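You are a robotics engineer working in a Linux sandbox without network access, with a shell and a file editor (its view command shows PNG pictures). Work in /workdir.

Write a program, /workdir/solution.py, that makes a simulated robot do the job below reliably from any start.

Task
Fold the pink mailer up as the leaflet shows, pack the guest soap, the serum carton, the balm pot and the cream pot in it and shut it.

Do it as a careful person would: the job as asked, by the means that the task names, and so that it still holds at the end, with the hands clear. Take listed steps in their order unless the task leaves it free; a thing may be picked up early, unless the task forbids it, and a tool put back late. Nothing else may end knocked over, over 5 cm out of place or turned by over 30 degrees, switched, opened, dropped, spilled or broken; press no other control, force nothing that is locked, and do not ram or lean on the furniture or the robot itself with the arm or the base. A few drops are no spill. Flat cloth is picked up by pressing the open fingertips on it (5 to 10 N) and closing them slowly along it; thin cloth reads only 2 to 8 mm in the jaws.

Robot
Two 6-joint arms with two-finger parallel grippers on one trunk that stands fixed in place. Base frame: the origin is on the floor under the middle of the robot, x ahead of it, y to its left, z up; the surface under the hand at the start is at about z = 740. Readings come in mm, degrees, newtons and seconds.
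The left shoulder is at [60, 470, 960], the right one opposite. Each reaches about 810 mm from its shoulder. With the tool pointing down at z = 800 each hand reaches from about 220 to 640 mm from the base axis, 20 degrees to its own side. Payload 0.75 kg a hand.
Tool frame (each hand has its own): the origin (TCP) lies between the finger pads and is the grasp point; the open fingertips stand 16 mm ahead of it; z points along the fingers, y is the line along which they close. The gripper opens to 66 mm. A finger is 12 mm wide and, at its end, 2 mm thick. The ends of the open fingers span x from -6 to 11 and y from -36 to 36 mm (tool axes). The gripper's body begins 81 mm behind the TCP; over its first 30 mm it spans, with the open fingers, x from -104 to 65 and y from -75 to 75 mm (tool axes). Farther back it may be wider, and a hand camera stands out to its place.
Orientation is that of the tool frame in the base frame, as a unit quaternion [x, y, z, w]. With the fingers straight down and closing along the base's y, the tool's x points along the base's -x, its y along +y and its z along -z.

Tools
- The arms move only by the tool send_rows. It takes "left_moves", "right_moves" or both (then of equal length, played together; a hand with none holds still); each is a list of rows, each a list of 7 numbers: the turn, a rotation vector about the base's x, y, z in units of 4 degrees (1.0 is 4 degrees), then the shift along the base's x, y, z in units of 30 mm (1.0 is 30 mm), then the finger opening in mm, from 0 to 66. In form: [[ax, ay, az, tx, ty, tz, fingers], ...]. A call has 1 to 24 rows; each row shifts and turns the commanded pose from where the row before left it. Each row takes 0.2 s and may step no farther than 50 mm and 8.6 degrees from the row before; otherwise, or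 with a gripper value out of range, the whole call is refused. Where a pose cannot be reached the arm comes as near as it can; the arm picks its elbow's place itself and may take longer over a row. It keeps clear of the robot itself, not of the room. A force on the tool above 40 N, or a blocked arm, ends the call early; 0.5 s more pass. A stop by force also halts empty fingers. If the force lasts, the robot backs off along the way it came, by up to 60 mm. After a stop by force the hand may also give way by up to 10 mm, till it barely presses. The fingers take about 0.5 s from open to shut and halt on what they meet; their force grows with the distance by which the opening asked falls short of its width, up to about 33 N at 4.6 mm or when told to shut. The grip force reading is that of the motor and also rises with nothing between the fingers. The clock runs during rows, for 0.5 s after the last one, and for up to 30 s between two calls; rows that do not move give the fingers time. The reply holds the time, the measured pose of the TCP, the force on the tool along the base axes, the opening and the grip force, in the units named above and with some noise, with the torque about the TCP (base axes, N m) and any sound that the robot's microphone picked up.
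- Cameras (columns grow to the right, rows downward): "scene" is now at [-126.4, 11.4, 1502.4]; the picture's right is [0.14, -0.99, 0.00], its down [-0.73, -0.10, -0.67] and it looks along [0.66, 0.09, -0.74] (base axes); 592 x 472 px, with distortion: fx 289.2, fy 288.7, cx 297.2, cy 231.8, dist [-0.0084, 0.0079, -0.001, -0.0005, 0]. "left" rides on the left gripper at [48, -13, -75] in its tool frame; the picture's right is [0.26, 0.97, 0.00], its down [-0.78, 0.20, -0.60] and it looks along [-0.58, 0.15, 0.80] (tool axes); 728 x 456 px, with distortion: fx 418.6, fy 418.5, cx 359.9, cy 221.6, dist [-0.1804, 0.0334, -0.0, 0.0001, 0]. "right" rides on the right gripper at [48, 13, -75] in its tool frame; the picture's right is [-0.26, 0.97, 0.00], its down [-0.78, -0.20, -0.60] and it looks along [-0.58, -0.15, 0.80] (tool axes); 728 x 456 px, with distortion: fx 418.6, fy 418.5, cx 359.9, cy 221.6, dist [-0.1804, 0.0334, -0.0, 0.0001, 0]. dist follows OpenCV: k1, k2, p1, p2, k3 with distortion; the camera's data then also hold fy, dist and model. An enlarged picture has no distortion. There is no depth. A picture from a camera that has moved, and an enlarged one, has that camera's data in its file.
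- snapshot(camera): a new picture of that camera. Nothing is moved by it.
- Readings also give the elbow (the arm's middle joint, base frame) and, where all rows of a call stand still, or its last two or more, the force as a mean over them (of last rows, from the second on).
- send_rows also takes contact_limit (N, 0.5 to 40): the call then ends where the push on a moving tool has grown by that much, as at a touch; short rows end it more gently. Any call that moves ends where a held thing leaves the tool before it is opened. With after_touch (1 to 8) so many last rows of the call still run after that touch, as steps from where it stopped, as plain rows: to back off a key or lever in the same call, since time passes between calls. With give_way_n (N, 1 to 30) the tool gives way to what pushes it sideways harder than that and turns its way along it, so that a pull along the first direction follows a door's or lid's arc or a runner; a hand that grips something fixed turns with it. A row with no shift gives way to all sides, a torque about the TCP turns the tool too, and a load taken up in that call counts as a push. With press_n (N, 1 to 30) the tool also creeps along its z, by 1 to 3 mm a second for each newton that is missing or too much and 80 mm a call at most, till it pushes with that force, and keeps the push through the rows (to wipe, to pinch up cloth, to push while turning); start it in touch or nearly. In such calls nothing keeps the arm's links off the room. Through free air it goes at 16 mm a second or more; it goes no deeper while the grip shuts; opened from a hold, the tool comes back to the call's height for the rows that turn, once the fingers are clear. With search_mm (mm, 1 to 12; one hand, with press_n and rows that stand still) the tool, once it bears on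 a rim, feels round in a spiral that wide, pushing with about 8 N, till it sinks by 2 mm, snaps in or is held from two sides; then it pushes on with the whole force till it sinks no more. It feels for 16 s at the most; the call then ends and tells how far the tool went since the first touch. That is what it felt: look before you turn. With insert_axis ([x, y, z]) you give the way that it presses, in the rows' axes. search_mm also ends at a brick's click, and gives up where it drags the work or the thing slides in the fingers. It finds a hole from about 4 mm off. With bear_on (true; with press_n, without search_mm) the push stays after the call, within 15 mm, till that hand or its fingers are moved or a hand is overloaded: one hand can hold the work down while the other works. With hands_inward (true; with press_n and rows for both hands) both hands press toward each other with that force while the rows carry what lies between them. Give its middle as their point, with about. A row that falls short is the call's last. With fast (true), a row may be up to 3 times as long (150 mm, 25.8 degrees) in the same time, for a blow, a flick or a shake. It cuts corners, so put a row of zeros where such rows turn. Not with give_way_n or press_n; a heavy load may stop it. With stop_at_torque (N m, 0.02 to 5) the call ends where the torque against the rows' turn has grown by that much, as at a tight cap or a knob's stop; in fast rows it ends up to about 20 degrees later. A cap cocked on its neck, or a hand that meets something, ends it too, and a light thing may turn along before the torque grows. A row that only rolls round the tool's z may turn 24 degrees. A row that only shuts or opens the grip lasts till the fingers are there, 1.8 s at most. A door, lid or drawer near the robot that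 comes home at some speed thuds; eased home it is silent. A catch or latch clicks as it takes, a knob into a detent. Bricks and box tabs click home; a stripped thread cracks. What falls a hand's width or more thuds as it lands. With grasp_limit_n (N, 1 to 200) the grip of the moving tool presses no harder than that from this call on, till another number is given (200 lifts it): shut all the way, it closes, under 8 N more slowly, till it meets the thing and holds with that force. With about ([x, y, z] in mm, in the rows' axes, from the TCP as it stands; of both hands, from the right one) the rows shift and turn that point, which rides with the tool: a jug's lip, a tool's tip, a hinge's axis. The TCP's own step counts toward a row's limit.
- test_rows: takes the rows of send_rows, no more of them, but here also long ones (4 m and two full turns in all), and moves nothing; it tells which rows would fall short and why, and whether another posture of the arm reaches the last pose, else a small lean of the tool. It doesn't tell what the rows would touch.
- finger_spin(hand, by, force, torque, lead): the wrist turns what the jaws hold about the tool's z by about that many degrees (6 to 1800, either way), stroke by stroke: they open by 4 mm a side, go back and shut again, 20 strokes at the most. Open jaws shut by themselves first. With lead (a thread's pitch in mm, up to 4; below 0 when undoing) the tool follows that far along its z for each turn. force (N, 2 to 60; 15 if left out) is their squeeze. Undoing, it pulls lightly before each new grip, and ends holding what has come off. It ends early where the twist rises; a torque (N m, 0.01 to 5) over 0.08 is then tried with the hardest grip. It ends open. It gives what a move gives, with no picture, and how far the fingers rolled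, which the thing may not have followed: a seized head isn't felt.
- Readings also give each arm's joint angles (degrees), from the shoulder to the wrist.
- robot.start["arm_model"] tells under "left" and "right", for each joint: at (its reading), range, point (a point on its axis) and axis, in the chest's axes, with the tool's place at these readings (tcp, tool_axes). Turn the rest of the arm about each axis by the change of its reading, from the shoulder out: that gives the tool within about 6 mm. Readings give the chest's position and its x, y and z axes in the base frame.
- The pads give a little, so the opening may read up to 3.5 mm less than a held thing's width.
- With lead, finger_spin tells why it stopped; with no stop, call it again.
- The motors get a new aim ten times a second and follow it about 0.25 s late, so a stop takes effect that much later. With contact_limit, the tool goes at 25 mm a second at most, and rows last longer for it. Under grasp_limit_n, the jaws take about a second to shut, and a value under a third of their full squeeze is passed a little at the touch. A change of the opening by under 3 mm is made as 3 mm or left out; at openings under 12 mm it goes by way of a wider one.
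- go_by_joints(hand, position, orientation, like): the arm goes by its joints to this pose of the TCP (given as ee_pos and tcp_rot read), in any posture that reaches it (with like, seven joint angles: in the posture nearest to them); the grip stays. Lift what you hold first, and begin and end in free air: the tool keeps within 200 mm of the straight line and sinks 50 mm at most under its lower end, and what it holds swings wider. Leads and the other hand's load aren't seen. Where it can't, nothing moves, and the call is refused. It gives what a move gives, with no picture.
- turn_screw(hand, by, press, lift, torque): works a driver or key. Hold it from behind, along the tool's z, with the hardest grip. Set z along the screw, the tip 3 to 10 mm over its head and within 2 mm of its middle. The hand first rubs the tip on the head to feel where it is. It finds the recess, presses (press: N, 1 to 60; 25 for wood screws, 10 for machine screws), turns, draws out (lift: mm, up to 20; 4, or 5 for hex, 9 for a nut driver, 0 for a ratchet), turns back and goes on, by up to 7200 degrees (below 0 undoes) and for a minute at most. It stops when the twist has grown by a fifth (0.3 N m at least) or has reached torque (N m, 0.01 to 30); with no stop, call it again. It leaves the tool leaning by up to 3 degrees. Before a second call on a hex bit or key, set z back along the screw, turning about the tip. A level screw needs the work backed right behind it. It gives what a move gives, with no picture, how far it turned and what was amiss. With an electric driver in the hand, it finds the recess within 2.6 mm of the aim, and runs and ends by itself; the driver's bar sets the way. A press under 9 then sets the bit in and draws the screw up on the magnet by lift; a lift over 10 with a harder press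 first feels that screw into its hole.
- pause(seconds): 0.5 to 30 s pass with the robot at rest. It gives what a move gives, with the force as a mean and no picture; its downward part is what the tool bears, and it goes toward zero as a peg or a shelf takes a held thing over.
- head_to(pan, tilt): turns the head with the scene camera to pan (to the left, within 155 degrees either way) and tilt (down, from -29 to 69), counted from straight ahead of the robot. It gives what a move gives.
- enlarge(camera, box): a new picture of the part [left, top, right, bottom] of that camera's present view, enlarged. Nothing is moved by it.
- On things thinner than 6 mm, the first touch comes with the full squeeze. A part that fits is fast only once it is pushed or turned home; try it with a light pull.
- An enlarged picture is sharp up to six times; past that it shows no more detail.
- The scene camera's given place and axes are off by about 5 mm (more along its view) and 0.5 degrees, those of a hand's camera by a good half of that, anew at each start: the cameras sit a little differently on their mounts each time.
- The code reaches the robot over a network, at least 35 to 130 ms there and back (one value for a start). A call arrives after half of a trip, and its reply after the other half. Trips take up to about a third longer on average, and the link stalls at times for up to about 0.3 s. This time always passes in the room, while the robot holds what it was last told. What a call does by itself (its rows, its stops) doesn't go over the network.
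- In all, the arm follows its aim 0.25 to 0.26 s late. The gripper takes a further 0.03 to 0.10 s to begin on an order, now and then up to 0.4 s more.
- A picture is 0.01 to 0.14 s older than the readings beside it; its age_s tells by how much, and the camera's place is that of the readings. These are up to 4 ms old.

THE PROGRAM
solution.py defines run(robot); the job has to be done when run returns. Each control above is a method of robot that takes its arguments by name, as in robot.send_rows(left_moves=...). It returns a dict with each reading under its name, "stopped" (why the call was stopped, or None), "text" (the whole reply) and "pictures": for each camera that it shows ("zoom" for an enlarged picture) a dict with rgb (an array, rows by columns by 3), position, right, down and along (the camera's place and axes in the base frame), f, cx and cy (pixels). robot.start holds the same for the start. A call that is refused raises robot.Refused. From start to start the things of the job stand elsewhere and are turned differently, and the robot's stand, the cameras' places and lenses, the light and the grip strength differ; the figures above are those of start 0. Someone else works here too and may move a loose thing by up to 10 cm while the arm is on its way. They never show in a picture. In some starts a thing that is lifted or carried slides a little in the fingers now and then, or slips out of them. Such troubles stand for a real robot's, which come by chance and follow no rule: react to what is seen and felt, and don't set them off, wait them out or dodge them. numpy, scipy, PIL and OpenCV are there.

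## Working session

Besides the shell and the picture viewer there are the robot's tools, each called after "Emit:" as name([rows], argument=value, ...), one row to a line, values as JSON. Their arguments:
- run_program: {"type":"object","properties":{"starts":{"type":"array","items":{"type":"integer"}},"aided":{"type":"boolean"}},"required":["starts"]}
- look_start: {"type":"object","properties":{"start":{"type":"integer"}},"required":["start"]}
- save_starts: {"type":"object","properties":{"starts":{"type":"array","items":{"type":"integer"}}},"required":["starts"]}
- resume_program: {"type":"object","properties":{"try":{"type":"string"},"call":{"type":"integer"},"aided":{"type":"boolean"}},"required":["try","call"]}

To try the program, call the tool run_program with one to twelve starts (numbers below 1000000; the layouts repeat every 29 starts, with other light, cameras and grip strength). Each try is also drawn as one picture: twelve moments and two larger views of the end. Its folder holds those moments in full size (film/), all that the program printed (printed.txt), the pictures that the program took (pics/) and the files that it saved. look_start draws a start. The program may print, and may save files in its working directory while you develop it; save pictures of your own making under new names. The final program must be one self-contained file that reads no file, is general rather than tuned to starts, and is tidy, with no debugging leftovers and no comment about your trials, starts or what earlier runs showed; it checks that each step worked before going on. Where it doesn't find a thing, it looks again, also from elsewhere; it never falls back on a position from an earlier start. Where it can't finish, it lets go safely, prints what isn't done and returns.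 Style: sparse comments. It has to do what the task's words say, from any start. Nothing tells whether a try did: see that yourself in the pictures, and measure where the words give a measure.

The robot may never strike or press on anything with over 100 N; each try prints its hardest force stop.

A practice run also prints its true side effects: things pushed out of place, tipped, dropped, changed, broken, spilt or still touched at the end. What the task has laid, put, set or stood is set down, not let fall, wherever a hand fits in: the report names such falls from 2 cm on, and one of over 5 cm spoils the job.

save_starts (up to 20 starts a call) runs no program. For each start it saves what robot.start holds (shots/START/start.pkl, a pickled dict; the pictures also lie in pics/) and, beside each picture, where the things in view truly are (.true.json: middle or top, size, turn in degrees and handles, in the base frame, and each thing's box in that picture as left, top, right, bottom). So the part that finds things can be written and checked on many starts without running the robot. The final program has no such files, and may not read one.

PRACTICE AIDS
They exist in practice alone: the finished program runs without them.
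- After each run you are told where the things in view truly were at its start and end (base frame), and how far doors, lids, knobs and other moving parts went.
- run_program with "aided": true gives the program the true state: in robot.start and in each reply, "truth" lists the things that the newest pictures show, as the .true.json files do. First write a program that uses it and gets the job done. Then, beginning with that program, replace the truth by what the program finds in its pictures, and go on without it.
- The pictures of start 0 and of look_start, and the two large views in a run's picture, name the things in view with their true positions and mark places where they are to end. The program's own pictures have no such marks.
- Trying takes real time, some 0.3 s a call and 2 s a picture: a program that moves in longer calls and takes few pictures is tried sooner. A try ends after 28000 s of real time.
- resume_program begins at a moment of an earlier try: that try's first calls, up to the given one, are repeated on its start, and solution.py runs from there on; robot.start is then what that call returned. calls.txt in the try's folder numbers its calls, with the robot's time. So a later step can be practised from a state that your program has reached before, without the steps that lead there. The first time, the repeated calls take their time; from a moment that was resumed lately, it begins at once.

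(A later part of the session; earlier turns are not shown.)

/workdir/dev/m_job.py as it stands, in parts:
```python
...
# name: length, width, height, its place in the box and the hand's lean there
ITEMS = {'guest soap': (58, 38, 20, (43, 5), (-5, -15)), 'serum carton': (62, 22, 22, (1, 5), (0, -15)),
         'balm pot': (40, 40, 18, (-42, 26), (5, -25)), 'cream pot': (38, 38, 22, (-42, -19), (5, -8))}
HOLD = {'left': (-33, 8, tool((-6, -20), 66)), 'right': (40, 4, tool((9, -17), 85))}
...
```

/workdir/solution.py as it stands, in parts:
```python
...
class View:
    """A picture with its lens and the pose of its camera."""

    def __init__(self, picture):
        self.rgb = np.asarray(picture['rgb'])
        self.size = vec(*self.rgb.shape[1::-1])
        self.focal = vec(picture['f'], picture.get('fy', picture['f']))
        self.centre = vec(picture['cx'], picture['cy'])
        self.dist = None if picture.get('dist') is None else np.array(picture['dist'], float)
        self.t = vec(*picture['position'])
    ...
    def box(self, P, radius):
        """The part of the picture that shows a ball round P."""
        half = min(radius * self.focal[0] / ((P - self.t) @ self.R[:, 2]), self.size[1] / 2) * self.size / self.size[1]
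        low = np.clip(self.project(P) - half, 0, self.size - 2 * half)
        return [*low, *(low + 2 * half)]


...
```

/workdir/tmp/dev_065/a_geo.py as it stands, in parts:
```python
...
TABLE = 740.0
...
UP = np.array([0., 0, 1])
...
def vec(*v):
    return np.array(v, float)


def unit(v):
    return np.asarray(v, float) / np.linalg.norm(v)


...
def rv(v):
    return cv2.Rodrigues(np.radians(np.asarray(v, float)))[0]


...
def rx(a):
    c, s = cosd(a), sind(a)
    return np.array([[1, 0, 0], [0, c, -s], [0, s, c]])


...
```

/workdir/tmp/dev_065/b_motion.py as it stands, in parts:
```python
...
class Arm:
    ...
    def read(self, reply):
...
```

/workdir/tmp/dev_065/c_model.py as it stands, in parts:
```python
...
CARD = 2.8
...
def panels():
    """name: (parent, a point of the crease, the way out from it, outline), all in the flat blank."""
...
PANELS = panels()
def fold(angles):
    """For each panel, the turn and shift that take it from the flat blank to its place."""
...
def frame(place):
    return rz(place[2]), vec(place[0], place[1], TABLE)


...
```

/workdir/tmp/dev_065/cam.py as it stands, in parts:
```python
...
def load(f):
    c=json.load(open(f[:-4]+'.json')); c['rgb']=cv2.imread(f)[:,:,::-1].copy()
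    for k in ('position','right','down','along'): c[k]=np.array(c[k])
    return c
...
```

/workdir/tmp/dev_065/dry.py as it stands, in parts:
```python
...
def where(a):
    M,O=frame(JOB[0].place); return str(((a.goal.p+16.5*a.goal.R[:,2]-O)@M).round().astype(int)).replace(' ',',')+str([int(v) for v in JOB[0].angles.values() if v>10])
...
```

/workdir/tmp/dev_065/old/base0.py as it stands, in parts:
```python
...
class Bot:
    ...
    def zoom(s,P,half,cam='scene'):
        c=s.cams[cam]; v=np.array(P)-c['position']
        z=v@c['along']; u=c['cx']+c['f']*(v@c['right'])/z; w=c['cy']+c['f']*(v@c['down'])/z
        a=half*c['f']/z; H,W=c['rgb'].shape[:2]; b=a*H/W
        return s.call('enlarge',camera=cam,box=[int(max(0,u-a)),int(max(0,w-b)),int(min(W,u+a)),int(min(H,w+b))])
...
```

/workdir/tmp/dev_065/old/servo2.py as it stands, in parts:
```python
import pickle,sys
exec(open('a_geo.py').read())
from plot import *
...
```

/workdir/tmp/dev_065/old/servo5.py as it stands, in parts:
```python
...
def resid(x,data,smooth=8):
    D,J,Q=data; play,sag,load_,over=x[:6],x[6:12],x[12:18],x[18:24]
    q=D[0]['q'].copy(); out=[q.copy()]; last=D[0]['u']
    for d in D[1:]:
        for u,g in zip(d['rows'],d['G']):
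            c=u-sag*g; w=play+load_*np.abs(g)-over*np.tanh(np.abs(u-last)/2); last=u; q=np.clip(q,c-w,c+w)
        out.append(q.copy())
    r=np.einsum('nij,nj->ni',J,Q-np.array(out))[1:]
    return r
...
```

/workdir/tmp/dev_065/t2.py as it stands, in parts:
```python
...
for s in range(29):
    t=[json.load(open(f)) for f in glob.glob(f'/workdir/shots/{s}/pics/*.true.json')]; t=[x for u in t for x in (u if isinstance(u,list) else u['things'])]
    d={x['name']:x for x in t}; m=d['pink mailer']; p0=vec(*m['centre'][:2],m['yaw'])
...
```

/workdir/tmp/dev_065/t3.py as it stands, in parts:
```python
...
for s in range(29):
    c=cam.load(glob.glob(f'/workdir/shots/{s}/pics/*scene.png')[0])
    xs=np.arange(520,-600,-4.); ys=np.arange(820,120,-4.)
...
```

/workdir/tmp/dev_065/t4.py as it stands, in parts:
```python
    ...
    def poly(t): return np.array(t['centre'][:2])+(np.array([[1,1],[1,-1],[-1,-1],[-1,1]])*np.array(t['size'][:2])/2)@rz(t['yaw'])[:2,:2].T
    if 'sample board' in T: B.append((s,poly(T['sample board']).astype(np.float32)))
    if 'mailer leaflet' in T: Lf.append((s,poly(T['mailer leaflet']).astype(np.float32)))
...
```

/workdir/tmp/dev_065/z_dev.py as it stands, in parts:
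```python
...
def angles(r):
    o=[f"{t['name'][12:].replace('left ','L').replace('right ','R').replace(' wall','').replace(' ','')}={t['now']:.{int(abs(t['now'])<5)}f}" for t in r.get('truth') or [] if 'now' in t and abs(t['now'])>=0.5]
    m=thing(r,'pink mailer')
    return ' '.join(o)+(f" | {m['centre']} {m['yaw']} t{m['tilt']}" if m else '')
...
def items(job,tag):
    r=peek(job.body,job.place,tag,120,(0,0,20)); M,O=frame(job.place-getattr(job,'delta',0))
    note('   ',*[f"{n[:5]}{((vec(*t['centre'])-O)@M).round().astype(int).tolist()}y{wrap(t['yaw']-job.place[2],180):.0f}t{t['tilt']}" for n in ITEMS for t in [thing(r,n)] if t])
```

```bash
cd /workdir/dev; cat ../runs/065_start24/pics/595_zoom.json; python3 -c "
import cv2;print(cv2.imread('../runs/065_start24/pics/595_zoom.png').shape)"; for r in 038 039 040 041; do echo "## $r"; sed -n '/^def run(robot)/,$p' ../runs/${r}_start24/solution.py | cut -c1-260; done; cat ../runs/041_start24/out.txt | cut -c1-200; cat ../runs/043_start24/out.txt | cut -c1-220; cat ../runs/044_start24/out.txt | cut -c1-220; cat ../runs/045_start24/out.txt | cut -c1-220
```

```text
{"position": [-143.0, 34.0, 1490.8], "right": [0.4696, -0.8829, 0.0], "down": [-0.7364, -0.3918, -0.5515], "along": [0.4869, 0.259, -0.8342], "f": 1443.4, "cx": -212.8, "cy": 219.0, "age_s": 0.051}(476, 592, 3)
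## 038
def run(robot):
    job=rejob(robot,'034','hook'); body=job.body; a=body.arms['left']
    at=job.hooker((-22,-56.5),(0,-1),180); f=-np.sign(tool((0,0),180)[1,1])
    def H(t): hpeek(body,job.place,'left',t,(0,f*a.gap/2,16.5),10); torques(body,'left')
    note(gravity('left',a.q)); torques(body,'left')
    P=12; last,held=at(0,57,4,P,3),job.goal('right')
    body.go({'left':last,'right':held.but(force=held.force[2]*UP-.6*last.force*vec(1,1,0))},rest=1); H('P')
    off=a.miss()*vec(1,1,0)
    for x in ((2,4,8),(12,),(16,),(20,),(26,),(33,),(40,)):
        body.play({'left':[at(k,57,4+k/4,P,lift=min(k/4,3.5)).but(off) for k in x]}); H('a%.1f'%x[-1])
## 039
def run(robot):
    job=rejob(robot,'026','work'); body=job.body; L=job.locate
    job.hold('right',-12,8,(30,14),200); L('held')
    job.flick('left',job.lifter('front',-22,180),57.8,12,(2,4,8,12,17,23,30)); job.rise('right',by=80); body.swing({'right':PARK['right']}); L('front flicked'); ck(job,'ff')
    job.hold('left',-30,-5,(-12,-26),243); L('held')
    job.flick('right',job.lifter('back',97,0,skew=.35),157.5,8,(1,3,6,10,15,20,26,32)); L('back flicked'); ck(job,'bf')
## 040
def run(robot):
    job=rejob(robot,'039','bf'); body=job.body; L=job.locate; job.angles['lid']=2.7
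    job.rise('left'); job.hold('left',-142,-22,(-36,-14),190); L('held')
    job.bend('right',job.lifter('back',-10,0,(24,0)),219,4.5,170,lambda a:np.interp(a,(0,40),(16,30)),24,gap=50,step=6); L('back'); ck(job,'back')
## 041
def run(robot):
    job=rejob(robot,'026','work'); body=job.body; L=job.locate; A=job.angles
    job.hold('left',-30,-5,(-12,-26),243); L('held')
    job.flick('right',job.lifter('back',97,0,skew=.35),157.5,7,(1,3,6,10,14,19,24,29)); job.rise('left',by=80); body.swing({'left':Pose(vec(330,100,900),DOWN,62)}); look(job,'bf','back','lid')
    job.hold('right',-4,12,(34,16),180); L('held')
    job.flick('left',job.lifter('front',-22,0),57.8,12,(2,4,8,12,17,23,30)); look(job,'ff','front'); ck(job,'ff')
    job.bend('left',job.lifter('front',-36,0),57.8,A['front'],163,lambda a:25,18,32,8,True); job.rise('right',by=100); look(job,'front','front','back','lid'); ck(job,'front')
    job.hold('left',-142,-15,(-36,-10),190); L('held')
    job.bend('right',job.lifter('back',-10,0,(24,0)),219,A['back']+.7*A['lid'],135,lambda a:np.interp(a,(0,40),(16,30)),24,50,6,False); look(job,'b1','back','lid'); ck(job,'b1')
    job.press_back(163); look(job,'b2','back','lid','front'); ck(job,'b2')
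73 held  | [383.0, -114.0, 741.0] -120.0 t0 l: miss[ 1.2  0.  -0.2] F[ 4.  7. 18.] g0
78 hooked  | [383.0, -113.0, 741.0] -120.0 t0 l: miss[ 0.9 -0.4 -0.3] F[ 0. -2. 14.] g0 r: miss[-0.6 -0.6 -0.3] F[2. 7. 5.] g63
80 carried Rlidwing=4.5 back=20 lid=14 | [381.0, -112.0, 741.0] -120.0 t0 l: miss[ 0.3 -1.3 -0.1] F[-1. -3. 14.] g0 r: miss[ 1.4 -4.  -0.9] F[ 4.  5. -1.] g63
84 bf Rlidwing=0.9 back=3.1 | [381.0, -112.0, 742.0] -120.0 t0 l: miss[-0.7  0.3 -0.5] F[ 1.  2. -0.] g62 r: miss[ 1.1 -0.3  1.4] F[ 0. -0. -2.] g62
      {'back': 3.1, 'lid': -0.4}
91 held back=3.1 | [381.0, -112.0, 741.0] -120.0 t0 l: miss[-0.8  0.2 -0.5] F[2. 3. 0.] g62 r: miss[-0.7  0.2  0.1] F[-4.  1. 19.] g0
98 hooked front=3.2 back=3.3 lid=-0.5 | [382.0, -113.0, 741.0] -121.0 t0 l: miss[-0.9  0.2  2.2] F[ -1. -15.  -1.] g64 r: miss[0.6 0.7 0. ] F[-0. 11. 18.] g0
100 carried front=27 back=3.3 lid=-0.5 | [382.0, -113.0, 741.0] -121.0 t0 l: miss[-0.6 -2.4 -3.7] F[ 3. -9. -0.] g64 r: miss[0.8 0.6 0. ] F[ 0. 11. 20.] g0
102 ff back=3.3 front=8 lid=-0.5 | [382.0, -113.0, 741.0] -121.0 t0 l: miss[0.3 1.1 1.5] F[ 3.  3. -1.] g62 r: miss[-0.5  0.5  0.1] F[ 4. -2. 16.] g0
      {'front': 7.8}
== checkpoint ff call 102
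112 top front=159 Lfrontear=-72 back=3.4 Rfrontear=-72 lid=-0.6 | [384.0, -114.0, 741.0] -121.0 t0 l: miss[2.4 1.3 1.4] F[ 4.  0. 16.] g30 r: miss[-0.3  2.  -0.2] F[ 5. -1. 17.] g0
116 front front=87 Lfrontear=-34 back=3.4 Rfrontear=-34 | [385.0, -113.0, 745.0] -121.0 t3 l: miss[ 0.3 -0.5  0.6] F[-1.  0. -1.] g32 r: miss[-0.5  3.  -0.4] F[ 1. -0. -1.] g0
      {'front': 87.3, 'back': 3.4, 'lid': -0.5}
== checkpoint front call 117
124 held Lfrontear=-34 front=87 back=3.5 Rfrontear=-34 | [385.0, -113.0, 742.0] -121.0 t0 l: miss[-1.   1.4 -0.3] F[ 3.  4. 18.] g0 r: miss[-0.6  3.   0. ] F[ 1. -1. -2.] g0
      {'back': 3.5, 'lid': -0.5}
132 130 tuckflap=2.9 Lfrontear=-34 lid=9 Rlidwing=0.8 front=87 | [384.0, -112.0, 742.0] -121.0 t0 l: miss[-1.1  0.9 -0.3] F[ 0.  0. 18.] g0 r: miss[ 1.7 -1.6 -2.3] F[-1.  2.  1.] g50
134 slid Lbackear=-7 back=141 lid=6 Lfrontear=-34 front=87 tuckflap=1.1 | [384.0, -112.0, 741.0] -121.0 t0 l: miss[-1.4  1.1 -0.3] F[ 1. -4. 15.] g0 r: miss[ -3.5 -20.3   4.9] F[ 6. -1. 12.] g0
138 top back=154 lid=-2.2 Lbackear=-44 Lfrontear=-34 front=86 tuckflap=1.1 | [384.0, -112.0, 741.0] -121.0 t0 l: miss[-1.2  1.4 -0.3] F[ 1. -3. 17.] g0 r: miss[ -3.7 -12.8  10.1] F[-1.  8. 28.] g0
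141 b2 Lfrontear=-34 back=87 Lbackear=-22 lid=0.6 Rbackear=-22 | [378.0, -110.0, 742.0] -123.0 t0 l: miss[-0.   0.4 -0.4] F[ 1.  2. 21.] g0 r: miss[-0.3  1.5 -1.1] F[-4.  3. -1.] g50
      {'back': 87.0, 'lid': 0.6, 'front': 86.3, 'left back ear': -22.3}
== checkpoint b2 call 142
146 out Lfrontear=-34 Lbackear=-22 front=84 Rbackear=-22 | [377.0, -110.0, 742.0] -123.0 t0 l: miss[-0.   1.4  0.4] F[-0.  0. -2.] g0 r: miss[-0.4 -0.2 -0.7] F[-1.  3. -1.] g50
157 turned Rwalltop=0.6 Lfrontear=-34 Rfrontear=-34 Lbackear=-22 Rbackear=-22 | [355.0, -139.0, 742.0] -91.0 t0 l: miss[-1.8  1.6 -1.3] F[ 1. -0. -1.] g0 r: miss[ 0.7 -1.  -2. ] F[ 1. -0. -1.] g0
      {'front': 83.7, 'back': 87.0}
== checkpoint square call 160
166 held front=84 back=82 Lfrontear=-34 Lbackear=-22 Rwalltop=0.6 | [355.0, -138.0, 741.0] -91.0 t0 l: miss[-0.4 -0.9 -0.4] F[ 2.  1. 21.] g0 r: miss[ 1.3  0.9 -0.3] F[-2.  2. -0.] g0
172 top Rbackear=166 front=84 back=76 Lfrontear=-34 Rwalltop=0.6 Lbackear=-22 | [355.0, -138.0, 741.0] -91.0 t0 l: miss[-0.7 -1.1 -0.3] F[ 4.  4. 22.] g0 r: miss[1.1 1.6 1.4] F[ 1. -4.  1.] g0
175 rback front=84 back=76 Rwalltop=0.6 Rbackear=85 Lfrontear=-34 Lbackear=-22 | [355.0, -138.0, 741.0] -91.0 t0 l: miss[-1.1 -1.2 -0.6] F[ 3. -0. 22.] g0 r: miss[0.5 2.7 0.8] F[-1.  2. -2.] g0
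      {'right back ear': 85.4, 'back': 75.6}
182 top Rfrontear=168 front=80 back=76 Rbackear=85 Lfrontear=-34 Lbackear=-22 Rwalltop=0.6 | [355.0, -138.0, 741.0] -91.0 t0 l: miss[-1.3 -1.1 -0.4] F[ 3. -2. 16.] g0 r: miss[-0.3 -3.8 -1.2] F[1. 0. 1.] g0
185 rfront front=80 back=76 Rfrontear=87 Rwalltop=0.6 Lfrontear=-34 Lbackear=-22 Rbackear=85 | [355.0, -137.0, 741.0] -91.0 t0 l: miss[-1.2 -1.3 -0.4] F[ 6.  3. 17.] g0 r: miss[-0.7  2.7  0. ] F[-1.  2. -1.] g0
      {'right front ear': 87.0, 'front': 79.9}
== checkpoint rightears call 187
193 held Rfrontear=87 Rbackear=85 front=80 back=76 Rwalltop=0.6 | [355.0, -138.0, 741.0] -91.0 t0 l: miss[-2.3  0.2 -1.2] F[ 2.  1. -0.] g0 r: miss[ 1.6 -1.5 -0. ] F[ 1.  3. 20.] g0
197 top Lbackear=158 Rfrontear=87 back=59 Rbackear=85 front=80 Rwalltop=0.6 | [355.0, -138.0, 741.0] -91.0 t0 l: miss[-1.9  2.7  0.2] F[-3. -3.  2.] g0 r: miss[ 1.6 -1.5 -0. ] F[ 0.  2. 21.] g0
200 lback Rfrontear=87 Rbackear=85 front=80 Lbackear=82 back=64 Rwalltop=0.6 | [355.0, -138.0, 741.0] -91.0 t0 l: miss[-0.5  2.   0.8] F[ 2.  1. -0.] g0 r: miss[ 1.4 -1.4 -0. ] F[ 2. -2. 23.] g0
      {'left back ear': 81.6, 'back': 63.9}
204 top Lfrontear=163 Rfrontear=87 front=65 Rbackear=85 back=64 Rwalltop=0.6 Lbackear=82 | [355.0, -138.0, 741.0] -91.0 t0 l: miss[  4.8 -10.6  -0.1] F[-4. -1.  1.] g0 r: miss[ 1.3 -1.6 -0.1] F[ 1. -3. 18.] g0
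207 lfront Rfrontear=87 Rbackear=85 front=69 Lfrontear=85 back=64 Rwalltop=0.6 | [355.0, -138.0, 741.0] -91.0 t0 l: miss[0.5 1.5 1. ] F[ 3.  1. -0.] g0 r: miss[ 1.5 -1.4 -0. ] F[-0.  0. 20.] g0
      {'left front ear': 85.0, 'front': 69.3}
== checkpoint leftears call 207
216 held front=69 Lfrontear=85 Lbackear=82 back=64 Rwalltop=0.6 Rfrontear=87 Rbackear=85 | [356.0, -137.0, 741.0] -91.0 t0 l: miss[ 1.9 -2.6 -0.2] F[ 8.  5. 20.] g0 r: miss[-0.4 -1.   0.1] F[-1.  1. -1.] g0
      {'front': 69.3, 'back': 64.1}
221 top Rfrontear=87 front=92 Lfrontear=85 Lbackear=82 back=64 Rbackear=85 Rwalltop=0.6 | [356.0, -137.0, 741.0] -91.0 t0 l: miss[ 1.7 -2.6 -0.2] F[ 6.  4. 19.] g0 r: miss[0.1 0.2 0.5] F[ 2. -4.  1.] g0
224 front front=88 Lfrontear=85 Lbackear=82 Rfrontear=87 back=64 Rwalltop=0.6 Rbackear=85 | [356.0, -137.0, 741.0] -91.0 t0 l: miss[ 1.4 -2.6 -0.2] F[ 0. -0. 18.] g0 r: miss[-0.8  0.9 -0.1] F[-2.  2. -1.] g0
      {'front': 88.0, 'back': 64.2, 'right back ear': 85.4, 'right front ear': 87.0}
229 top Rlidwing=9 front=88 Lfrontear=85 Lbackear=82 back=92 Rbackear=85 lid=7 Rfrontear=87 tuckflap=1.1 | [356.0, -136.0, 741.0] -90.0 t0 l: miss[ 0.9 -2.3 -0.5] F[-2. -3. 19.] g0 r: miss[-0.5  2.2  1.7] F[-1.  4.  0.] 
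232 back front=88 Lfrontear=85 Lbackear=82 back=88 Rlidwing=1.3 lid=1.4 Rfrontear=87 Rbackear=85 | [356.0, -136.0, 741.0] -90.0 t0 l: miss[ 1.1 -2.4 -0.5] F[-1. -0. 20.] g0 r: miss[-0.7  2.7 -0.5] F[-0.  4. -0.] g0
      {'front': 87.9, 'back': 87.8, 'right back ear': 85.4, 'right front ear': 87.0}
234 later front=88 Lfrontear=85 Lbackear=82 back=88 Rlidwing=1.3 lid=1.4 Rfrontear=87 Rbackear=85 | [356.0, -136.0, 741.0] -90.0 t0 l: miss[ 1.1 -2.4 -0.4] F[ 0.  0. 18.] g0 r: miss[-0.6  2.4 -0.5] F[-1.  3. -0.] g0
      {'front': 87.9, 'back': 87.8, 'right back ear': 85.4, 'right front ear': 87.0}
== checkpoint stood call 234
```

```bash
cd /workdir; ls shots/3 shots/3/pics; python3 - <<'E'
import json,glob,cv2,numpy as np
np.set_printoptions(precision=2,suppress=True,linewidth=160)
rows=[]
for s in range(29):
    f=glob.glob(f'shots/{s}/pics/*scene.png')[0]; im=cv2.imread(f)[:,:,::-1].astype(float); T=json.load(open(f[:-4]+'.true.json')); C=json.load(open(f[:-4]+'.json'))
    if s==0: print(type(T), (T if isinstance(T,list) else list(T.items()))[0]); print(C)
    T=T if isinstance(T,list) else T['things']
    R=np.stack([C['right'],C['down'],C['along']],1); 
    def px(P):
        V=(np.array(P,float)-C['position'])@R; return np.array([C['cx'],C['cy']])+C['f']*V[:2]/V[2]
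    o={}
    for t in T:
        if t['name'] in('guest soap','serum carton','balm pot','cream pot','pink mailer lid','sample board'):
            u,v=px(t['centre']).round().astype(int); o[t['name']]=np.median(im[v-2:v+3,u-2:u+3].reshape(-1,3),0).astype(int).tolist()
    r,g,b=np.moveaxis(im,2,0); m=(b-r>.17*b)&(g>r)&(b>g)&(b>80); o['mat']=np.median(im[m],0).astype(int).tolist()
    if s%2==0: print(s,im.shape[:2],*[f"{k.split()[-1][:4] if 'pot' not in k else k[:4]}{v}".replace(' ','') for k,v in sorted(o.items())])
E
```

```text
shots/3:
pics
start.pkl

shots/3/pics:
000_left.json
000_left.png
000_left.true.json
000_right.json
000_right.png
000_right.true.json
000_scene.json
000_scene.png
000_scene.true.json
<class 'dict'> ('time_s', 0.0)
{'position': [-126.4, 11.4, 1502.4], 'right': [0.1392, -0.9903, 0.0], 'down': [-0.7339, -0.1031, -0.6714], 'along': [0.6648, 0.0934, -0.7411], 'f': 289.2, 'cx': 297.2, 'cy': 231.8, 'fy': 288.7, 'dist': [-0.0084, 0.0079, -0.001, -0.0005, 0], 'model': 'radial', 'age_s': 0.026}
0 (472, 592) balm[236,217,67] crea[139,130,175] soap[211,195,167] mat[94,101,117] boar[140,150,170] cart[60,175,190]
2 (472, 592) balm[187,173,96] crea[148,124,213] soap[182,161,125] mat[91,97,114] cart[100,184,201]
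4 (472, 592) balm[235,217,135] crea[170,140,240] soap[202,185,162] mat[93,101,118] cart[112,204,217]
6 (472, 592) balm[143,130,87] crea[122,119,150] soap[117,101,84] mat[89,96,115] boar[136,143,165] cart[42,104,124]
8 (472, 592) balm[137,119,96] crea[126,113,165] soap[114,96,87] mat[86,93,109] lid[213,171,195] cart[30,81,95]
10 (472, 592) balm[245,226,101] crea[162,129,225] soap[194,169,128] mat[133,170,218] boar[139,145,166] cart[143,221,235]
12 (472, 592) balm[250,238,132] crea[255,251,252] soap[229,209,191] mat[140,174,217] lid[244,200,219] cart[187,242,244]
14 (472, 592) balm[222,207,148] crea[184,163,228] soap[227,224,226] mat[105,137,179] lid[204,164,184] boar[118,122,140] cart[141,204,213]
16 (472, 592) balm[218,202,118] crea[197,178,215] soap[201,177,147] mat[115,143,182] lid[216,186,201] boar[140,143,162] cart[186,212,213]
18 (472, 592) balm[255,254,208] crea[181,142,232] soap[226,193,161] mat[140,171,214] boar[151,150,164] cart[133,200,208]
20 (472, 592) balm[102,105,97] crea[125,129,142] soap[141,118,99] mat[124,162,204] boar[153,153,134] cart[71,115,127]
22 (472, 592) balm[251,233,114] crea[219,196,246] soap[251,235,221] mat[145,175,216] lid[255,214,232] boar[164,165,182] cart[134,229,235]
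24 (472, 592) balm[205,198,96] crea[133,126,194] soap[203,183,151] mat[98,107,131] lid[233,197,230] cart[127,208,233]
26 (472, 592) balm[255,248,179] crea[216,170,245] soap[245,212,176] mat[168,200,235] boar[177,173,185] cart[165,243,244]
28 (472, 592) balm[236,225,159] crea[178,145,222] soap[210,183,150] mat[140,173,212] cart[130,222,227]
```

```bash
cd /workdir; python3 - <<'E'
import cv2,numpy as np,glob
ims=[]
for s in range(29):
    im=cv2.imread(glob.glob(f'shots/{s}/pics/*scene.png')[0]); im=cv2.resize(im[150:400,110:490],None,fx=.7,fy=.7,interpolation=cv2.INTER_AREA); cv2.putText(im,str(s),(2,14),0,.5,(0,0,255),1); ims.append(im)
ims.append(ims[0]*0)
cv2.imwrite('tmp/m.png',np.vstack([np.hstack(ims[i:i+6]) for i in range(0,30,6)]))
E
```

```text
(no output)
```

View /workdir/tmp/m.png

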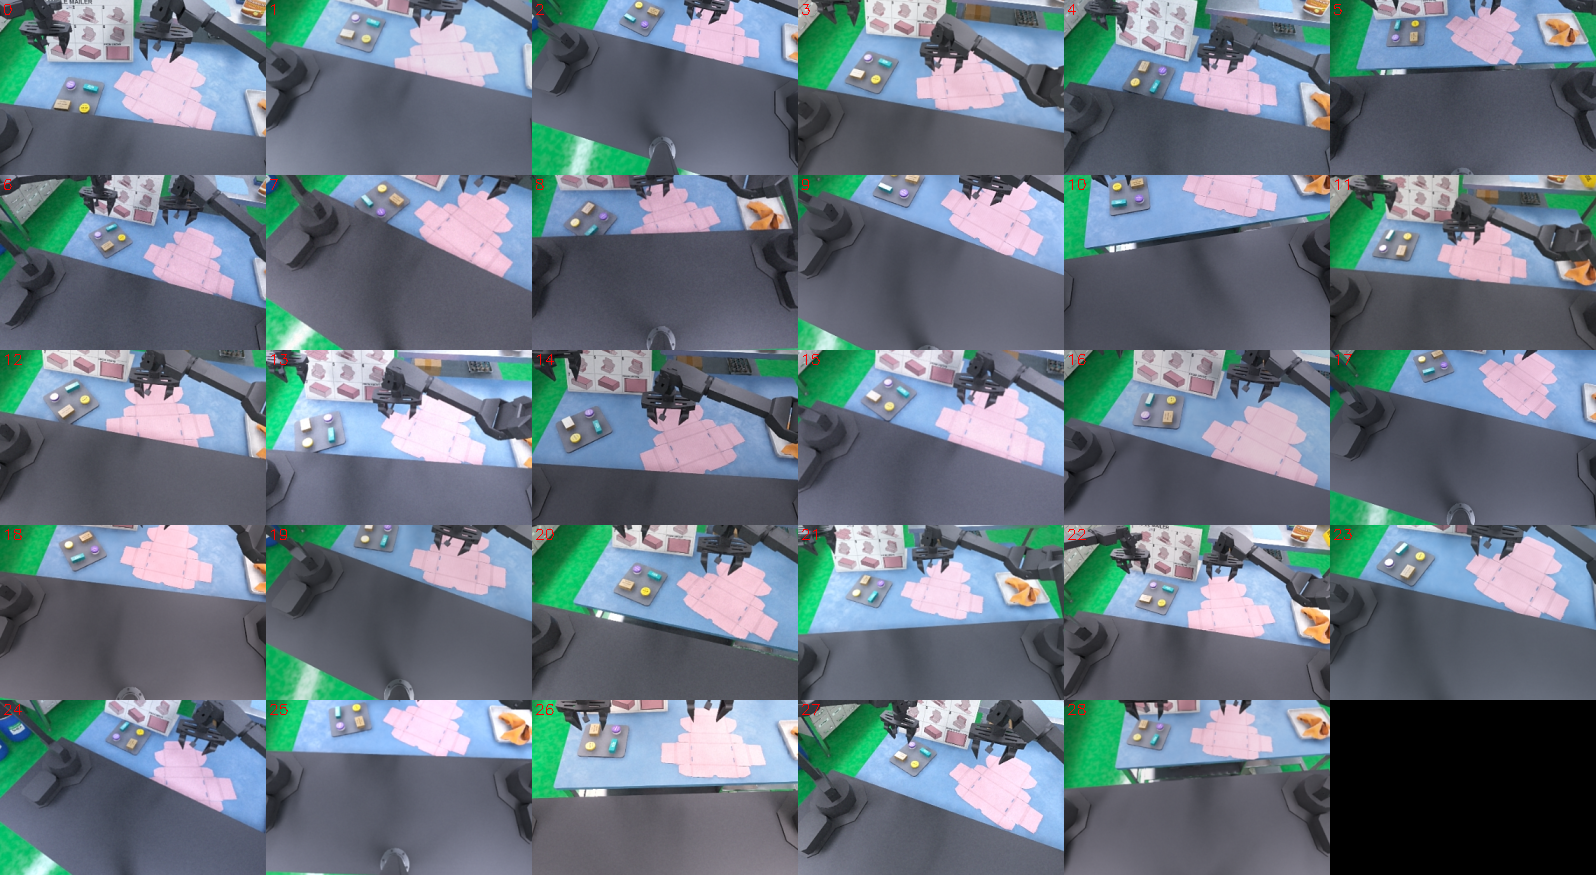

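```bash
cd /workdir/dev; cat > data24.py <<'E'
# builds tmp/d24.pkl from earlier runs of start 24
import glob,re,json,cv2,pickle,hashlib,numpy as np
NAME={'back':'back','front':'front','lid':'lid','tuckflap':'tuck'}
for k,s in (('L','left '),('R','right ')):
    NAME.update({k+'backear':s+'back ear',k+'frontear':s+'front ear',k+'outer':s+'outer',k+'walltop':s+'top',k+'inner':s+'inner',k+'lidwing':s+'wing'})
D=[]; A={}
for r in ('041','043','044','045','046','048','049','058','059','061','062','064','065'):
    d=glob.glob(f'/workdir/runs/{r}_*')[0]; H={hashlib.md5(cv2.imread(f).tobytes()).hexdigest():f for f in glob.glob(d+'/pics/*zoom.png')}
    for l in open(d+'/out.txt'):
        m=re.match(r'(\d+) (\S+) (.*)\| \[([-\d.]+), ([-\d.]+)[^\]]*\] ([-\d.]+)',l)
        if not m: continue
        now={NAME[k]:float(v) for k,v in re.findall(r'(\w+)=([-\d.]+)',m[3])}; A.update(now)
        f=glob.glob(f'{d}/v/{int(m[1]):03d}_*')
        if not f: continue
        im=cv2.imread(f[0]); p=H.get(hashlib.md5(im.tobytes()).hexdigest())
        if p: D.append(dict(tag=f'{r}/{m[1]}{m[2]}',file=p,now=now,angles=dict(A),place=[float(m[i]) for i in (4,5,6)]))
pickle.dump(D,open('/workdir/tmp/d24.pkl','wb')); print(len(D),' '.join(d['tag'] for d in D))
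E
python3 data24.py; python3 - <<'E'
import pickle,cv2,numpy as np
D={d['tag']:d for d in pickle.load(open('/workdir/tmp/d24.pkl','rb'))}
o=[]
for t in ('044/207lfront','061/404free'):
    im=cv2.imread(D[t]['file']); b,g,r=np.moveaxis(cv2.GaussianBlur(im.astype(np.float32),(0,0),.7),2,0)
    p=(r-g)/(r+g+b+30)
    o.append(np.hstack([im,cv2.cvtColor(np.clip(128+p*1000,0,255).astype(np.uint8),cv2.COLOR_GRAY2BGR)]))
cv2.imwrite('/workdir/tmp/m.png',np.vstack(o))
E
```

```text
99 041/73held 041/78hooked 041/80carried 041/84bf 041/91held 041/98hooked 041/100carried 041/102ff 041/112top 041/116front 043/124held 043/132130 043/134slid 043/138top 043/141b2 044/146out 044/157turned 044/166held 044/172top 044/175rback 044/182top 044/185rfront 044/193held 044/197top 044/200lback 044/204top 044/207lfront 045/216held 045/221top 045/224front 045/229top 045/232back 045/234later 046/246held 046/251hooked 046/253carried 046/255flicked 046/263pass1 046/266raised 048/252hooked 048/254carried 048/256flicked 048/262pass1 048/265raised 049/263pass1 049/266raised 058/272l 058/281rolled 058/284shut 058/286rocked 058/291pressed 058/293ld 058/303slid 058/312hooked 058/314carried 058/316rf 058/325pass1 058/333rr 059/310hooked 059/313rf 059/318pass1 059/324rr 059/333rolled 059/336shut 059/338rocked 059/346pressed 059/348end 059/358slid 059/360free 061/369slid 061/374round 061/377flat 061/380rw 061/388held 061/396round 061/399flat 061/402lw 061/404free 062/426guest 062/444serum 062/458balm 062/472cream 062/474packed 064/504backed 064/506pushed 064/511held 064/513turned 064/517creased 064/520steered 064/522half 064/524in 064/526over 065/522steered 065/524half 065/526in 065/528over 065/530down 065/533end 065/538later
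```

View /workdir/tmp/m.png

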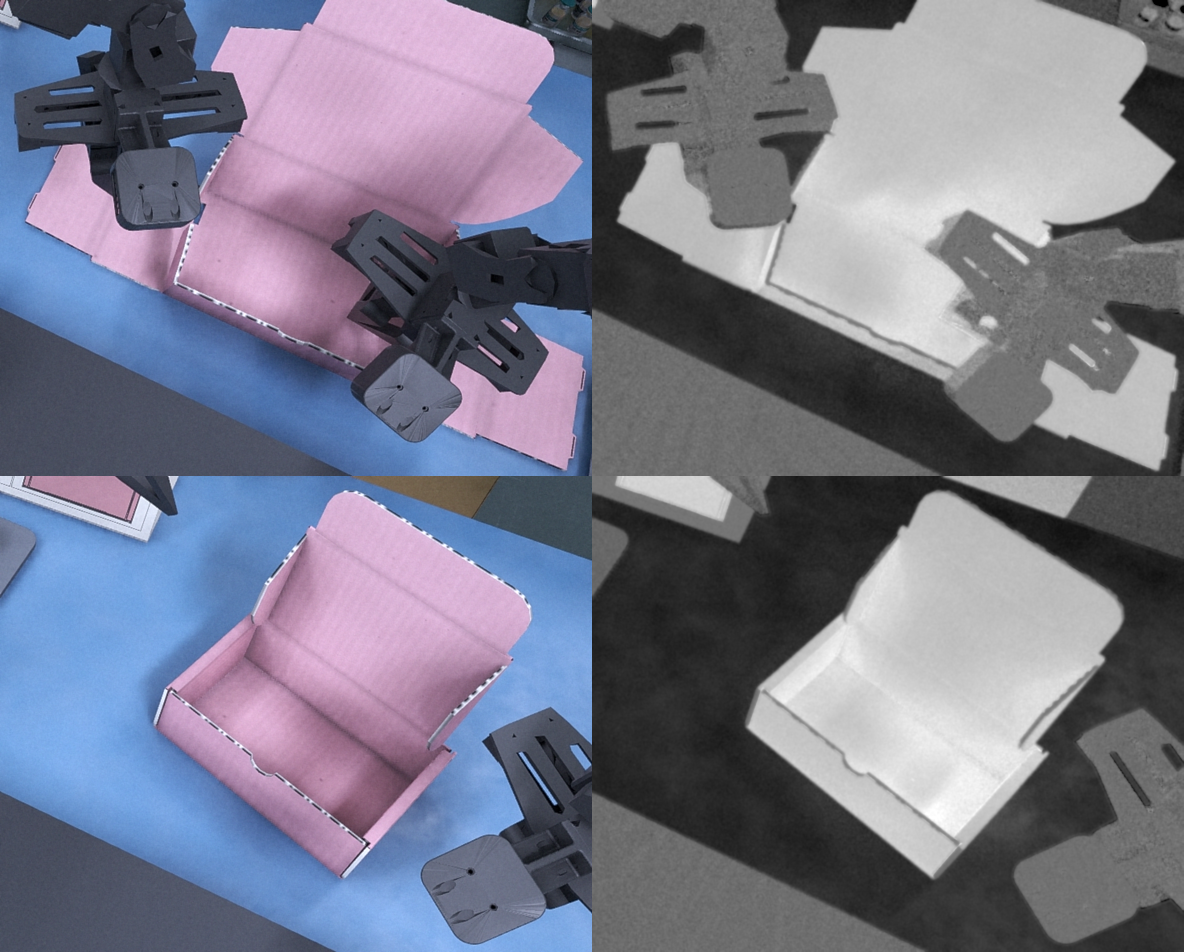

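```bash
cd /workdir/dev; mkdir -p old; cp d_vis.py old/d_vis_v1.py; cp e_cal.py old/e_cal_v1.py; cat > d_vis.py <<'E'


# ---------------------------------------------------------------- seeing

NAMES = list(PANELS)
FLAPS = NAMES[1:]


def cut_edges(step=4.5):
    """Points along the card's cut edges in the flat blank, their outward normals and their panels."""
    found = []
    for i, (name, (_, crease, out, outline)) in enumerate(PANELS.items()):
        outline = np.array(outline, float)
        hinges = [(crease, out)] + [(c, o) for parent, c, o, _ in PANELS.values() if parent == name]
        for a, b in zip(outline, np.roll(outline, -1, 0)):
            length = np.linalg.norm(b - a)
            if length < 6 or any(abs((a - c) @ o) + abs((b - c) @ o) < .5 for c, o in hinges):
                continue
            n = unit(b - a)[::-1] * (1, -1)
            n *= np.sign(n @ (a + b - 2 * outline.mean(0)))
            count = int(max(1, length // step))
            found += [(*(a + (b - a) * (k + .5) / count), CARD / 2, *n, 0, i) for k in range(count)]
    found = np.array(found)
    return found[:, :3], found[:, 3:6], found[:, 6].astype(int)


def panel_masks():
    masks = np.zeros((len(NAMES), 512, 512), np.uint8)
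    for mask, (_, _, _, outline) in zip(masks, PANELS.values()):
        cv2.fillPoly(mask, [np.round((np.array(outline) + 224) * 8).astype(np.int32)], 1, shift=3)
    return masks > 0


EDGE, NORMAL, OWNER = cut_edges()
MASKS = panel_masks()


def sample(image, uv):
    u = uv.reshape(len(uv), -1, 2).astype(np.float32)
    got = cv2.remap(image, u[..., 0], u[..., 1], cv2.INTER_LINEAR, borderMode=cv2.BORDER_CONSTANT)
    return got.reshape(uv.shape[:-1] + image.shape[2:])


def tone(rgb):
    """About 1 on the pink card, -1 on the blue mat and 0 on grey things and cut edges."""
    r, g, b = np.moveaxis(cv2.GaussianBlur(rgb.astype(np.float32), (0, 0), .7), 2, 0)
    p = (r - g - np.maximum(0, g - b)) / (r + g + b + 30)
    card, mat = p[(p > .02) & (b > g) & (r > .85 * b) & (r > 120)], p[(b - r > .25 * b) & (g > r) & (b > g) & (b > 100)]
    high = np.percentile(card, 35) if len(card) > 200 else .06
    low = np.percentile(mat, 60) if len(mat) > 200 else -.07
    return np.clip((2 * p - high - low) / (high - low), -1, 1.3).astype(np.float32)


class View:
    """A picture with its lens and the pose of its camera."""

    def __init__(self, picture):
        self.rgb = np.asarray(picture['rgb'])
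        self.tone = tone(self.rgb)
        self.size = vec(*self.rgb.shape[1::-1])
        self.focal = vec(picture['f'], picture.get('fy', picture['f']))
        self.centre = vec(picture['cx'], picture['cy'])
        self.dist = None if picture.get('dist') is None else np.array(picture['dist'], float)
        self.t = vec(*picture['position'])
        self.R = Rotation.from_matrix(np.stack([picture[k] for k in ('right', 'down', 'along')], 1)).as_matrix()

    def project(self, P, moved=np.zeros(6)):
        """moved: a further turn of the camera about its own axes, and a shift."""
        V = (P - self.t - moved[3:]) @ self.R @ rv(moved[:3])
        xy = V[..., :2] / np.maximum(V[..., 2:], 5)
        if self.dist is not None:
            k1, k2, p1, p2, k3 = self.dist
            x, y = xy[..., 0], xy[..., 1]
            r = np.minimum(x * x + y * y, 2.5)
            s = 1 + r * (k1 + r * (k2 + r * k3))
            xy = np.stack([x * s + 2 * p1 * x * y + p2 * (r + 2 * x * x),
                           y * s + p1 * (r + 2 * y * y) + 2 * p2 * x * y], -1)
        return self.centre + self.focal * xy

    def scale(self, P):
        """Pixels to a millimetre at P."""
        return self.focal[0] / ((P - self.t) @ self.R[:, 2])

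    def box(self, P, radius):
        """The part of the picture that shows a ball round P."""
        half = min(radius * self.scale(P), self.size[1] / 2) * self.size / self.size[1]
        low = np.clip(self.project(P) - half, 0, self.size - 2 * half)
        return [*low, *(low + 2 * half)]


class Fit:
    """Matches the mailer's cut edges to a picture.

    Its state: a correction of the camera (6), the mailer's place (3), its backward tilt and the flaps' angles."""

    def __init__(self, view, place, angles):
        self.view = view
        self.guess = np.r_[np.zeros(6), place, 0, [angles[name] for name in FLAPS]]
        self.x = self.guess.copy()
        self.scale = view.scale(frame(place)[1])
        self.width = max(2.5, 3.2 * self.scale)

    def frames(self, x):
        M, origin = frame(x[6:9])
        origin, M = origin + M @ (np.eye(3) - rx(-x[9])) @ vec(0, 56.5 * np.sign(x[9]), 0), M @ rx(-x[9])
        R, t = map(np.array, zip(*fold(dict(zip(FLAPS, x[10:]))).values()))
        return M @ R, origin + t @ M.T

    def edges(self, x):
        """The edge points that should show: their flat places, panels, pixels, normals and which lie before card."""
        R, t = self.frames(x)
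        eye = self.view.t + x[3:6]
        P, N = np.einsum('nij,nj->ni', R[OWNER], EDGE) + t[OWNER], np.einsum('nij,nj->ni', R[OWNER], NORMAL)
        ray = (eye - P) / np.linalg.norm(eye - P, axis=1)[:, None]
        cut, face = (ray * N).sum(1), (ray * R[OWNER, :, 2]).sum(1)
        start, way = (P + .8 * N - t[:, None]) @ R, ray @ R
        far = (CARD / 2 - start[..., 2]) / np.where(np.abs(way[..., 2]) < 1e-3, 1e-3, way[..., 2])
        cell = np.clip(start[..., :2] + far[..., None] * way[..., :2] + 224.5, 0, 511).astype(int)
        hit = MASKS[np.arange(len(NAMES))[:, None], cell[..., 1], cell[..., 0]] & (np.arange(len(NAMES))[:, None] != OWNER)
        backed = (hit & (far <= 2)).any(0)
        flat = EDGE + np.outer(np.sign(face) * (cut < 0), CARD / 2 * UP)
        P = np.einsum('nij,nj->ni', R[OWNER], flat) + t[OWNER]
        uv = self.view.project(P, x[:6])
        along = self.view.project(P + np.cross(R[OWNER, :, 2], N), x[:6]) - uv
        n = along[:, ::-1] * (1, -1) / (np.linalg.norm(along, axis=1)[:, None] + 1e-9)
        n *= np.sign(((self.view.project(P + N, x[:6]) - uv) * n).sum(1))[:, None]
        keep = ~(hit & (far > 2)).any(0) & (~backed | (cut > .4)) & np.all((uv > 3) & (uv < self.view.size - 4), 1)
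        return flat[keep], OWNER[keep], uv[keep], n[keep], backed[keep], (cut > .4)[keep]

    def probe(self, x, reach):
        """For each edge point: how far off along its normal the picture has the edge, and whether it shows or lacks it."""
        flat, owner, uv, n, backed, cut = self.edges(x)
        if not len(uv):
            return flat, owner, uv, n, np.zeros(0), np.zeros(0, bool), np.zeros(0, bool)
        w, half = int(round(2 * self.width)), int(np.ceil(2 * reach * self.scale))
        s = np.arange(-half - 2 * w, half + 2 * w + 1) / 2
        v = sample(self.view.tone, uv[:, None] + s[:, None] * n[:, None])
        inner, middle, outer = v[:, :-2 * w], v[:, w:-w], v[:, 2 * w:]
        soft = cv2.blur(v, (w + 1 | 1, 1))
        step = (soft[:, w // 2:-2 * w + w // 2] - soft[:, w + w // 2:-w + w // 2]) * (outer < -.55) * ((inner > .3) | cut[:, None] & (inner > -.3))
        valley = 2.5 * (np.minimum(inner, outer) - middle) * (np.minimum(inner, outer) > .5) * cut[:, None]
        response, s = np.maximum(step, valley), s[w:-w]
        best = (response * (np.abs(s) <= half / 2) * (1 - .3 * np.abs(s) / half)).argmax(1)
        peak = response[np.arange(len(uv)), best]
        weight = np.maximum(response - .6 * peak[:, None], 0) * (np.abs(s - s[best, None]) <= w / 2)
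        shown = peak > .6
        near = v[:, half + w:half + 3 * w + 1]
        lacking = ~shown & ((near.min(1) > .5) | (near.max(1) < -.55))
        return flat, owner, uv, n, (weight * s).sum(1) / (weight.sum(1) + 1e-9), shown, lacking

    def tally(self, x, reach=2):
        """How many edge points of each panel the picture shows, and how many it lacks."""
        _, owner, _, _, _, shown, lacking = self.probe(x, reach)
        return np.bincount(owner[shown], minlength=len(NAMES)), np.bincount(owner[lacking], minlength=len(NAMES))

    def score(self, x, reach=2):
        shown, lacking = self.tally(x, reach)
        return shown.sum() - lacking.sum()

    def refine(self, spread, reaches):
        """Least squares, from coarse to fine; spread is how far each part of the state may be off the guess."""
        free = np.flatnonzero(spread)
        self.info = np.diag(1 / spread[free] ** 2)
        for reach in reaches:
            flat, owner, uv, n, off, shown, _ = self.probe(self.x, reach)
            if shown.sum() < 12:
                break
            flat, owner, uv, n, off = flat[shown], owner[shown], uv[shown], n[shown], off[shown] / self.scale

            def moved(x):
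                R, t = self.frames(x)
                P = np.einsum('nij,nj->ni', R[owner], flat) + t[owner]
                return ((self.view.project(P, x[:6]) - uv) * n).sum(1) / self.scale

            J = np.stack([moved(self.x + .1 * np.eye(len(self.x))[i]) / .1 for i in free], 1)
            noise, change = max(1, reach / 3), np.zeros(len(free))
            for tolerance in (reach, reach / 2, reach / 4, reach / 4):
                weight = 1 / (1 + ((off - J @ change) / max(tolerance, .6)) ** 2) ** 2 / noise ** 2
                self.info = J.T @ (weight[:, None] * J) + np.diag(1 / spread[free] ** 2)
                change = np.linalg.solve(self.info, J.T @ (weight * off) + (self.guess - self.x)[free] / spread[free] ** 2)
            self.x[free] += change
        self.spread = np.zeros(len(self.x))
        self.spread[free] = np.sqrt(np.diag(np.linalg.inv(self.info)))

    def scan(self, name):
        """Tries a flap at all angles; tells whether another one suits the picture clearly better."""
        i = 10 + FLAPS.index(name)
        trials = np.tile(self.x, (100, 1))
        trials[:, i] = np.linspace(-50, 150, 100) if name not in ('back', 'lid') else self.x[i] + np.linspace(-60, 60, 100)
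        scores = np.array([self.score(x, 3) for x in trials]) - np.abs(trials[:, i] - self.x[i]) / 12
        if scores.max() < self.score(self.x, 3) + 4:
            return False
        self.x[i] = self.guess[i] = trials[scores.argmax(), i]
        return True

    def search(self, turn, span):
        """Looks for the silhouette within span millimetres and turn degrees of the guess."""
        cell, half = 4, int(span + 380) // 4
        grid = cell * np.stack(np.meshgrid(*[np.arange(-half, half + 1.)] * 2), -1) + self.x[6:8]
        ground = sample(self.view.tone, self.view.project(np.dstack([grid, np.full(grid.shape[:2], TABLE)])))
        ground = np.sign(ground) * np.clip(2 * np.abs(ground) - .7, 0, 1)
        found = []
        for yaw in self.x[8] + np.arange(-turn, turn + 1, 3):
            shape = np.zeros((191, 191), np.float32)
            for R, t, name in zip(*self.frames(np.r_[self.x[:8], yaw, self.x[9:]]), NAMES):
                ray = np.c_[PANELS[name][3], np.full(len(PANELS[name][3]), CARD)] @ R.T + t - self.view.t
                shadow = self.view.t[:2] + ray[:, :2] * (TABLE - self.view.t[2]) / ray[:, 2:]
                cv2.fillPoly(shape, [np.round(((shadow - self.x[6:8]) / cell + 95) * 8).astype(np.int32)], 1, shift=3)
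            ring = cv2.dilate(shape, np.ones((9, 9), np.uint8)) - shape
            _, best, _, at = cv2.minMaxLoc(cv2.matchTemplate(ground, shape - ring, cv2.TM_CCORR))
            found.append((best, *(self.x[6:8] + cell * (vec(*at) + 95 - half)), yaw))
        self.x[6:9] = self.guess[6:9] = max(found)[1:]

    def follow(self, loose=()):
        """Fits place and angles, starting from what was expected; tells whether the mailer is there."""
        spread = np.r_[np.zeros(6), 15, 15, 6, .7, [10 if name in loose else 2 for name in FLAPS]]
        self.refine(spread, (12, 8, 5, 3, 2))
        tried = set()
        for _ in range(4):
            shown, lacking = self.tally(self.x)
            wrong = [name for name, s, l in zip(NAMES, shown, lacking) if l >= 4 and l > .5 * s]
            wrong += [PANELS[name][0] for name in wrong]
            if not any(self.scan(name) for name in FLAPS if name in wrong and name not in tried and not tried.add(name)):
                break
            self.refine(spread, (5, 3, 2))
        shown, lacking = self.tally(self.x)
        return shown.sum() >= 25 and shown.sum() > 3 * lacking.sum()
E
cat > vt.py <<'E'
import glob,json,pickle,time,sys,os
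G={}; exec(''.join(open(f'/workdir/dev/{f}').read() for f in('a_geo.py','b_motion.py','c_model.py','d_vis.py')),G); globals().update(G)
np.set_printoptions(precision=1,suppress=True,linewidth=190)
def load(f): return View({**json.load(open(f[:-4]+'.json')),'rgb':cv2.imread(f)[:,:,::-1]})
def draw(F,tag='',z=1):
    im=cv2.resize(F.view.rgb[:,:,::-1],None,fx=z,fy=z,interpolation=cv2.INTER_CUBIC).copy(); _,_,uv,n,off,sh,la=F.probe(F.x,2)
    for p,s,l in zip(uv,sh,la): cv2.circle(im,tuple(int(v) for v in (p+.5)*z*8-4),10,(0,255,0) if s else (0,0,255) if l else (0,255,255),-1,cv2.LINE_AA,3)
    cv2.putText(im,tag,(3,16),0,.6,(0,0,255),2); return im
def sheet(ims,cols=3,f=1):
    h,w=ims[0].shape[:2]; ims=[cv2.resize(i,(int(w*f),int(h*f)),interpolation=cv2.INTER_AREA) for i in ims]
    while len(ims)%cols: ims.append(ims[0]*0)
    cv2.imwrite('/workdir/tmp/m.png',np.vstack([np.hstack(ims[i:i+cols]) for i in range(0,len(ims),cols)]))
FLAT={n:0. for n in PANELS}
E
cat > v1.py <<'E'
from vt import *
print(len(EDGE))
for s in range(29):
    f=glob.glob(f'/workdir/shots/{s}/pics/*scene.png')[0]; T=json.load(open(f[:-4]+'.true.json')); m=[t for t in T['things'] if t['name']=='pink mailer'][0]
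    t0=time.time(); F=Fit(load(f),vec(380,-100,-90),FLAT); F.search(180,330); p=F.x[6:9].copy()
    F.refine(np.r_[np.zeros(6),15,15,6,np.zeros(17)],(14,10,6,4)); sh,la=F.tally(F.x,4)
    tr=vec(*m['centre'][:2],m['yaw']); print(s,p-tr,F.x[6:9]-tr,sh.sum(),la.sum(),round(time.time()-t0,1),end=' | ' if s%2==0 else '\n')
E
OMP_NUM_THREADS=1 python3 v1.py
```

```text
402
0 [5. 5. 1.] [8.3 9.2 0.6] 240 84 0.5 | 1 [12.  4.  0.] [12.1 -0.2  0.2] 193 73 0.5
2 [ 6. -1. -2.] [ 8.  -4.5 -0.4] 197 86 0.5 | 3 [-8. -9.  0.] [-8.2 -5.   0.4] 168 96 0.5
4 [-9.  5. -1.] [-7.1  3.7  0. ] 181 79 0.5 | 5 [ 4. -6. -1.] [ 1.7 -4.6  0.2] 286 83 0.5
6 [8. 8. 2.] [10.4 13.1  0.7] 239 84 0.5 | 7 [-13.  -9.   1.] [-13.8  -6.5  -0.2] 230 66 0.5
8 [8. 9. 1.] [5.7 6.3 0.4] 166 64 0.5 | 9 [4. 7. 1.] [3.6 3.8 0.5] 207 78 0.5
10 [ 12. -10.   0.] [  8.  -11.2   1.9] 275 88 0.5 | 11 [-2.  5. -1.] [-4.7  2.1  0.5] 187 85 0.5
12 [-1.  6.  1.] [1.5 5.1 1. ] 166 62 0.5 | 13 [-1.  3. -1.] [1.3 0.2 1.3] 155 96 0.5
14 [-11.   0.  -1.] [-10.6  -1.2  -0.8] 191 78 0.5 | 15 [ 5.  6. -1.] [6.  3.2 0.1] 198 82 0.5
16 [ 3. -1. -1.] [ 2.1  1.5 -0.2] 214 65 0.5 | 17 [19. -4. -2.] [11.2 -4.4 -0.7] 283 84 0.5
18 [ 1.  1. -1.] [-1.2 -1.1 -0. ] 296 84 0.5 | 19 [ 5. -5. -1.] [ 6.  -8.7  0.4] 230 89 0.5
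20 [21.  8. -1.] [15.4  5.   0.3] 259 97 0.5 | 21 [-11.  -8.   0.] [-10.7  -9.5  -0.3] 290 81 0.5
22 [0. 3. 0.] [-0.6  5.4 -0.6] 228 77 0.5 | 23 [-7. -1. -1.] [-8.1  0.3 -0.6] 248 80 0.5
24 [ 7. -8. -1.] [ 9.6 -9.9 -0.4] 185 64 0.5 | 25 [ 4.  6. -2.] [ 4.3  5.2 -0.8] 270 85 0.5
26 [-13.   2.   0.] [-13.2   4.4  -1. ] 266 102 0.5 | 27 [-11.   0.   0.] [-10.3  -0.1  -0.5] 284 84 0.5
28 [-9.  3.  1.] [-8.8  5.7 -0.2] 272 85 0.7 | 
```

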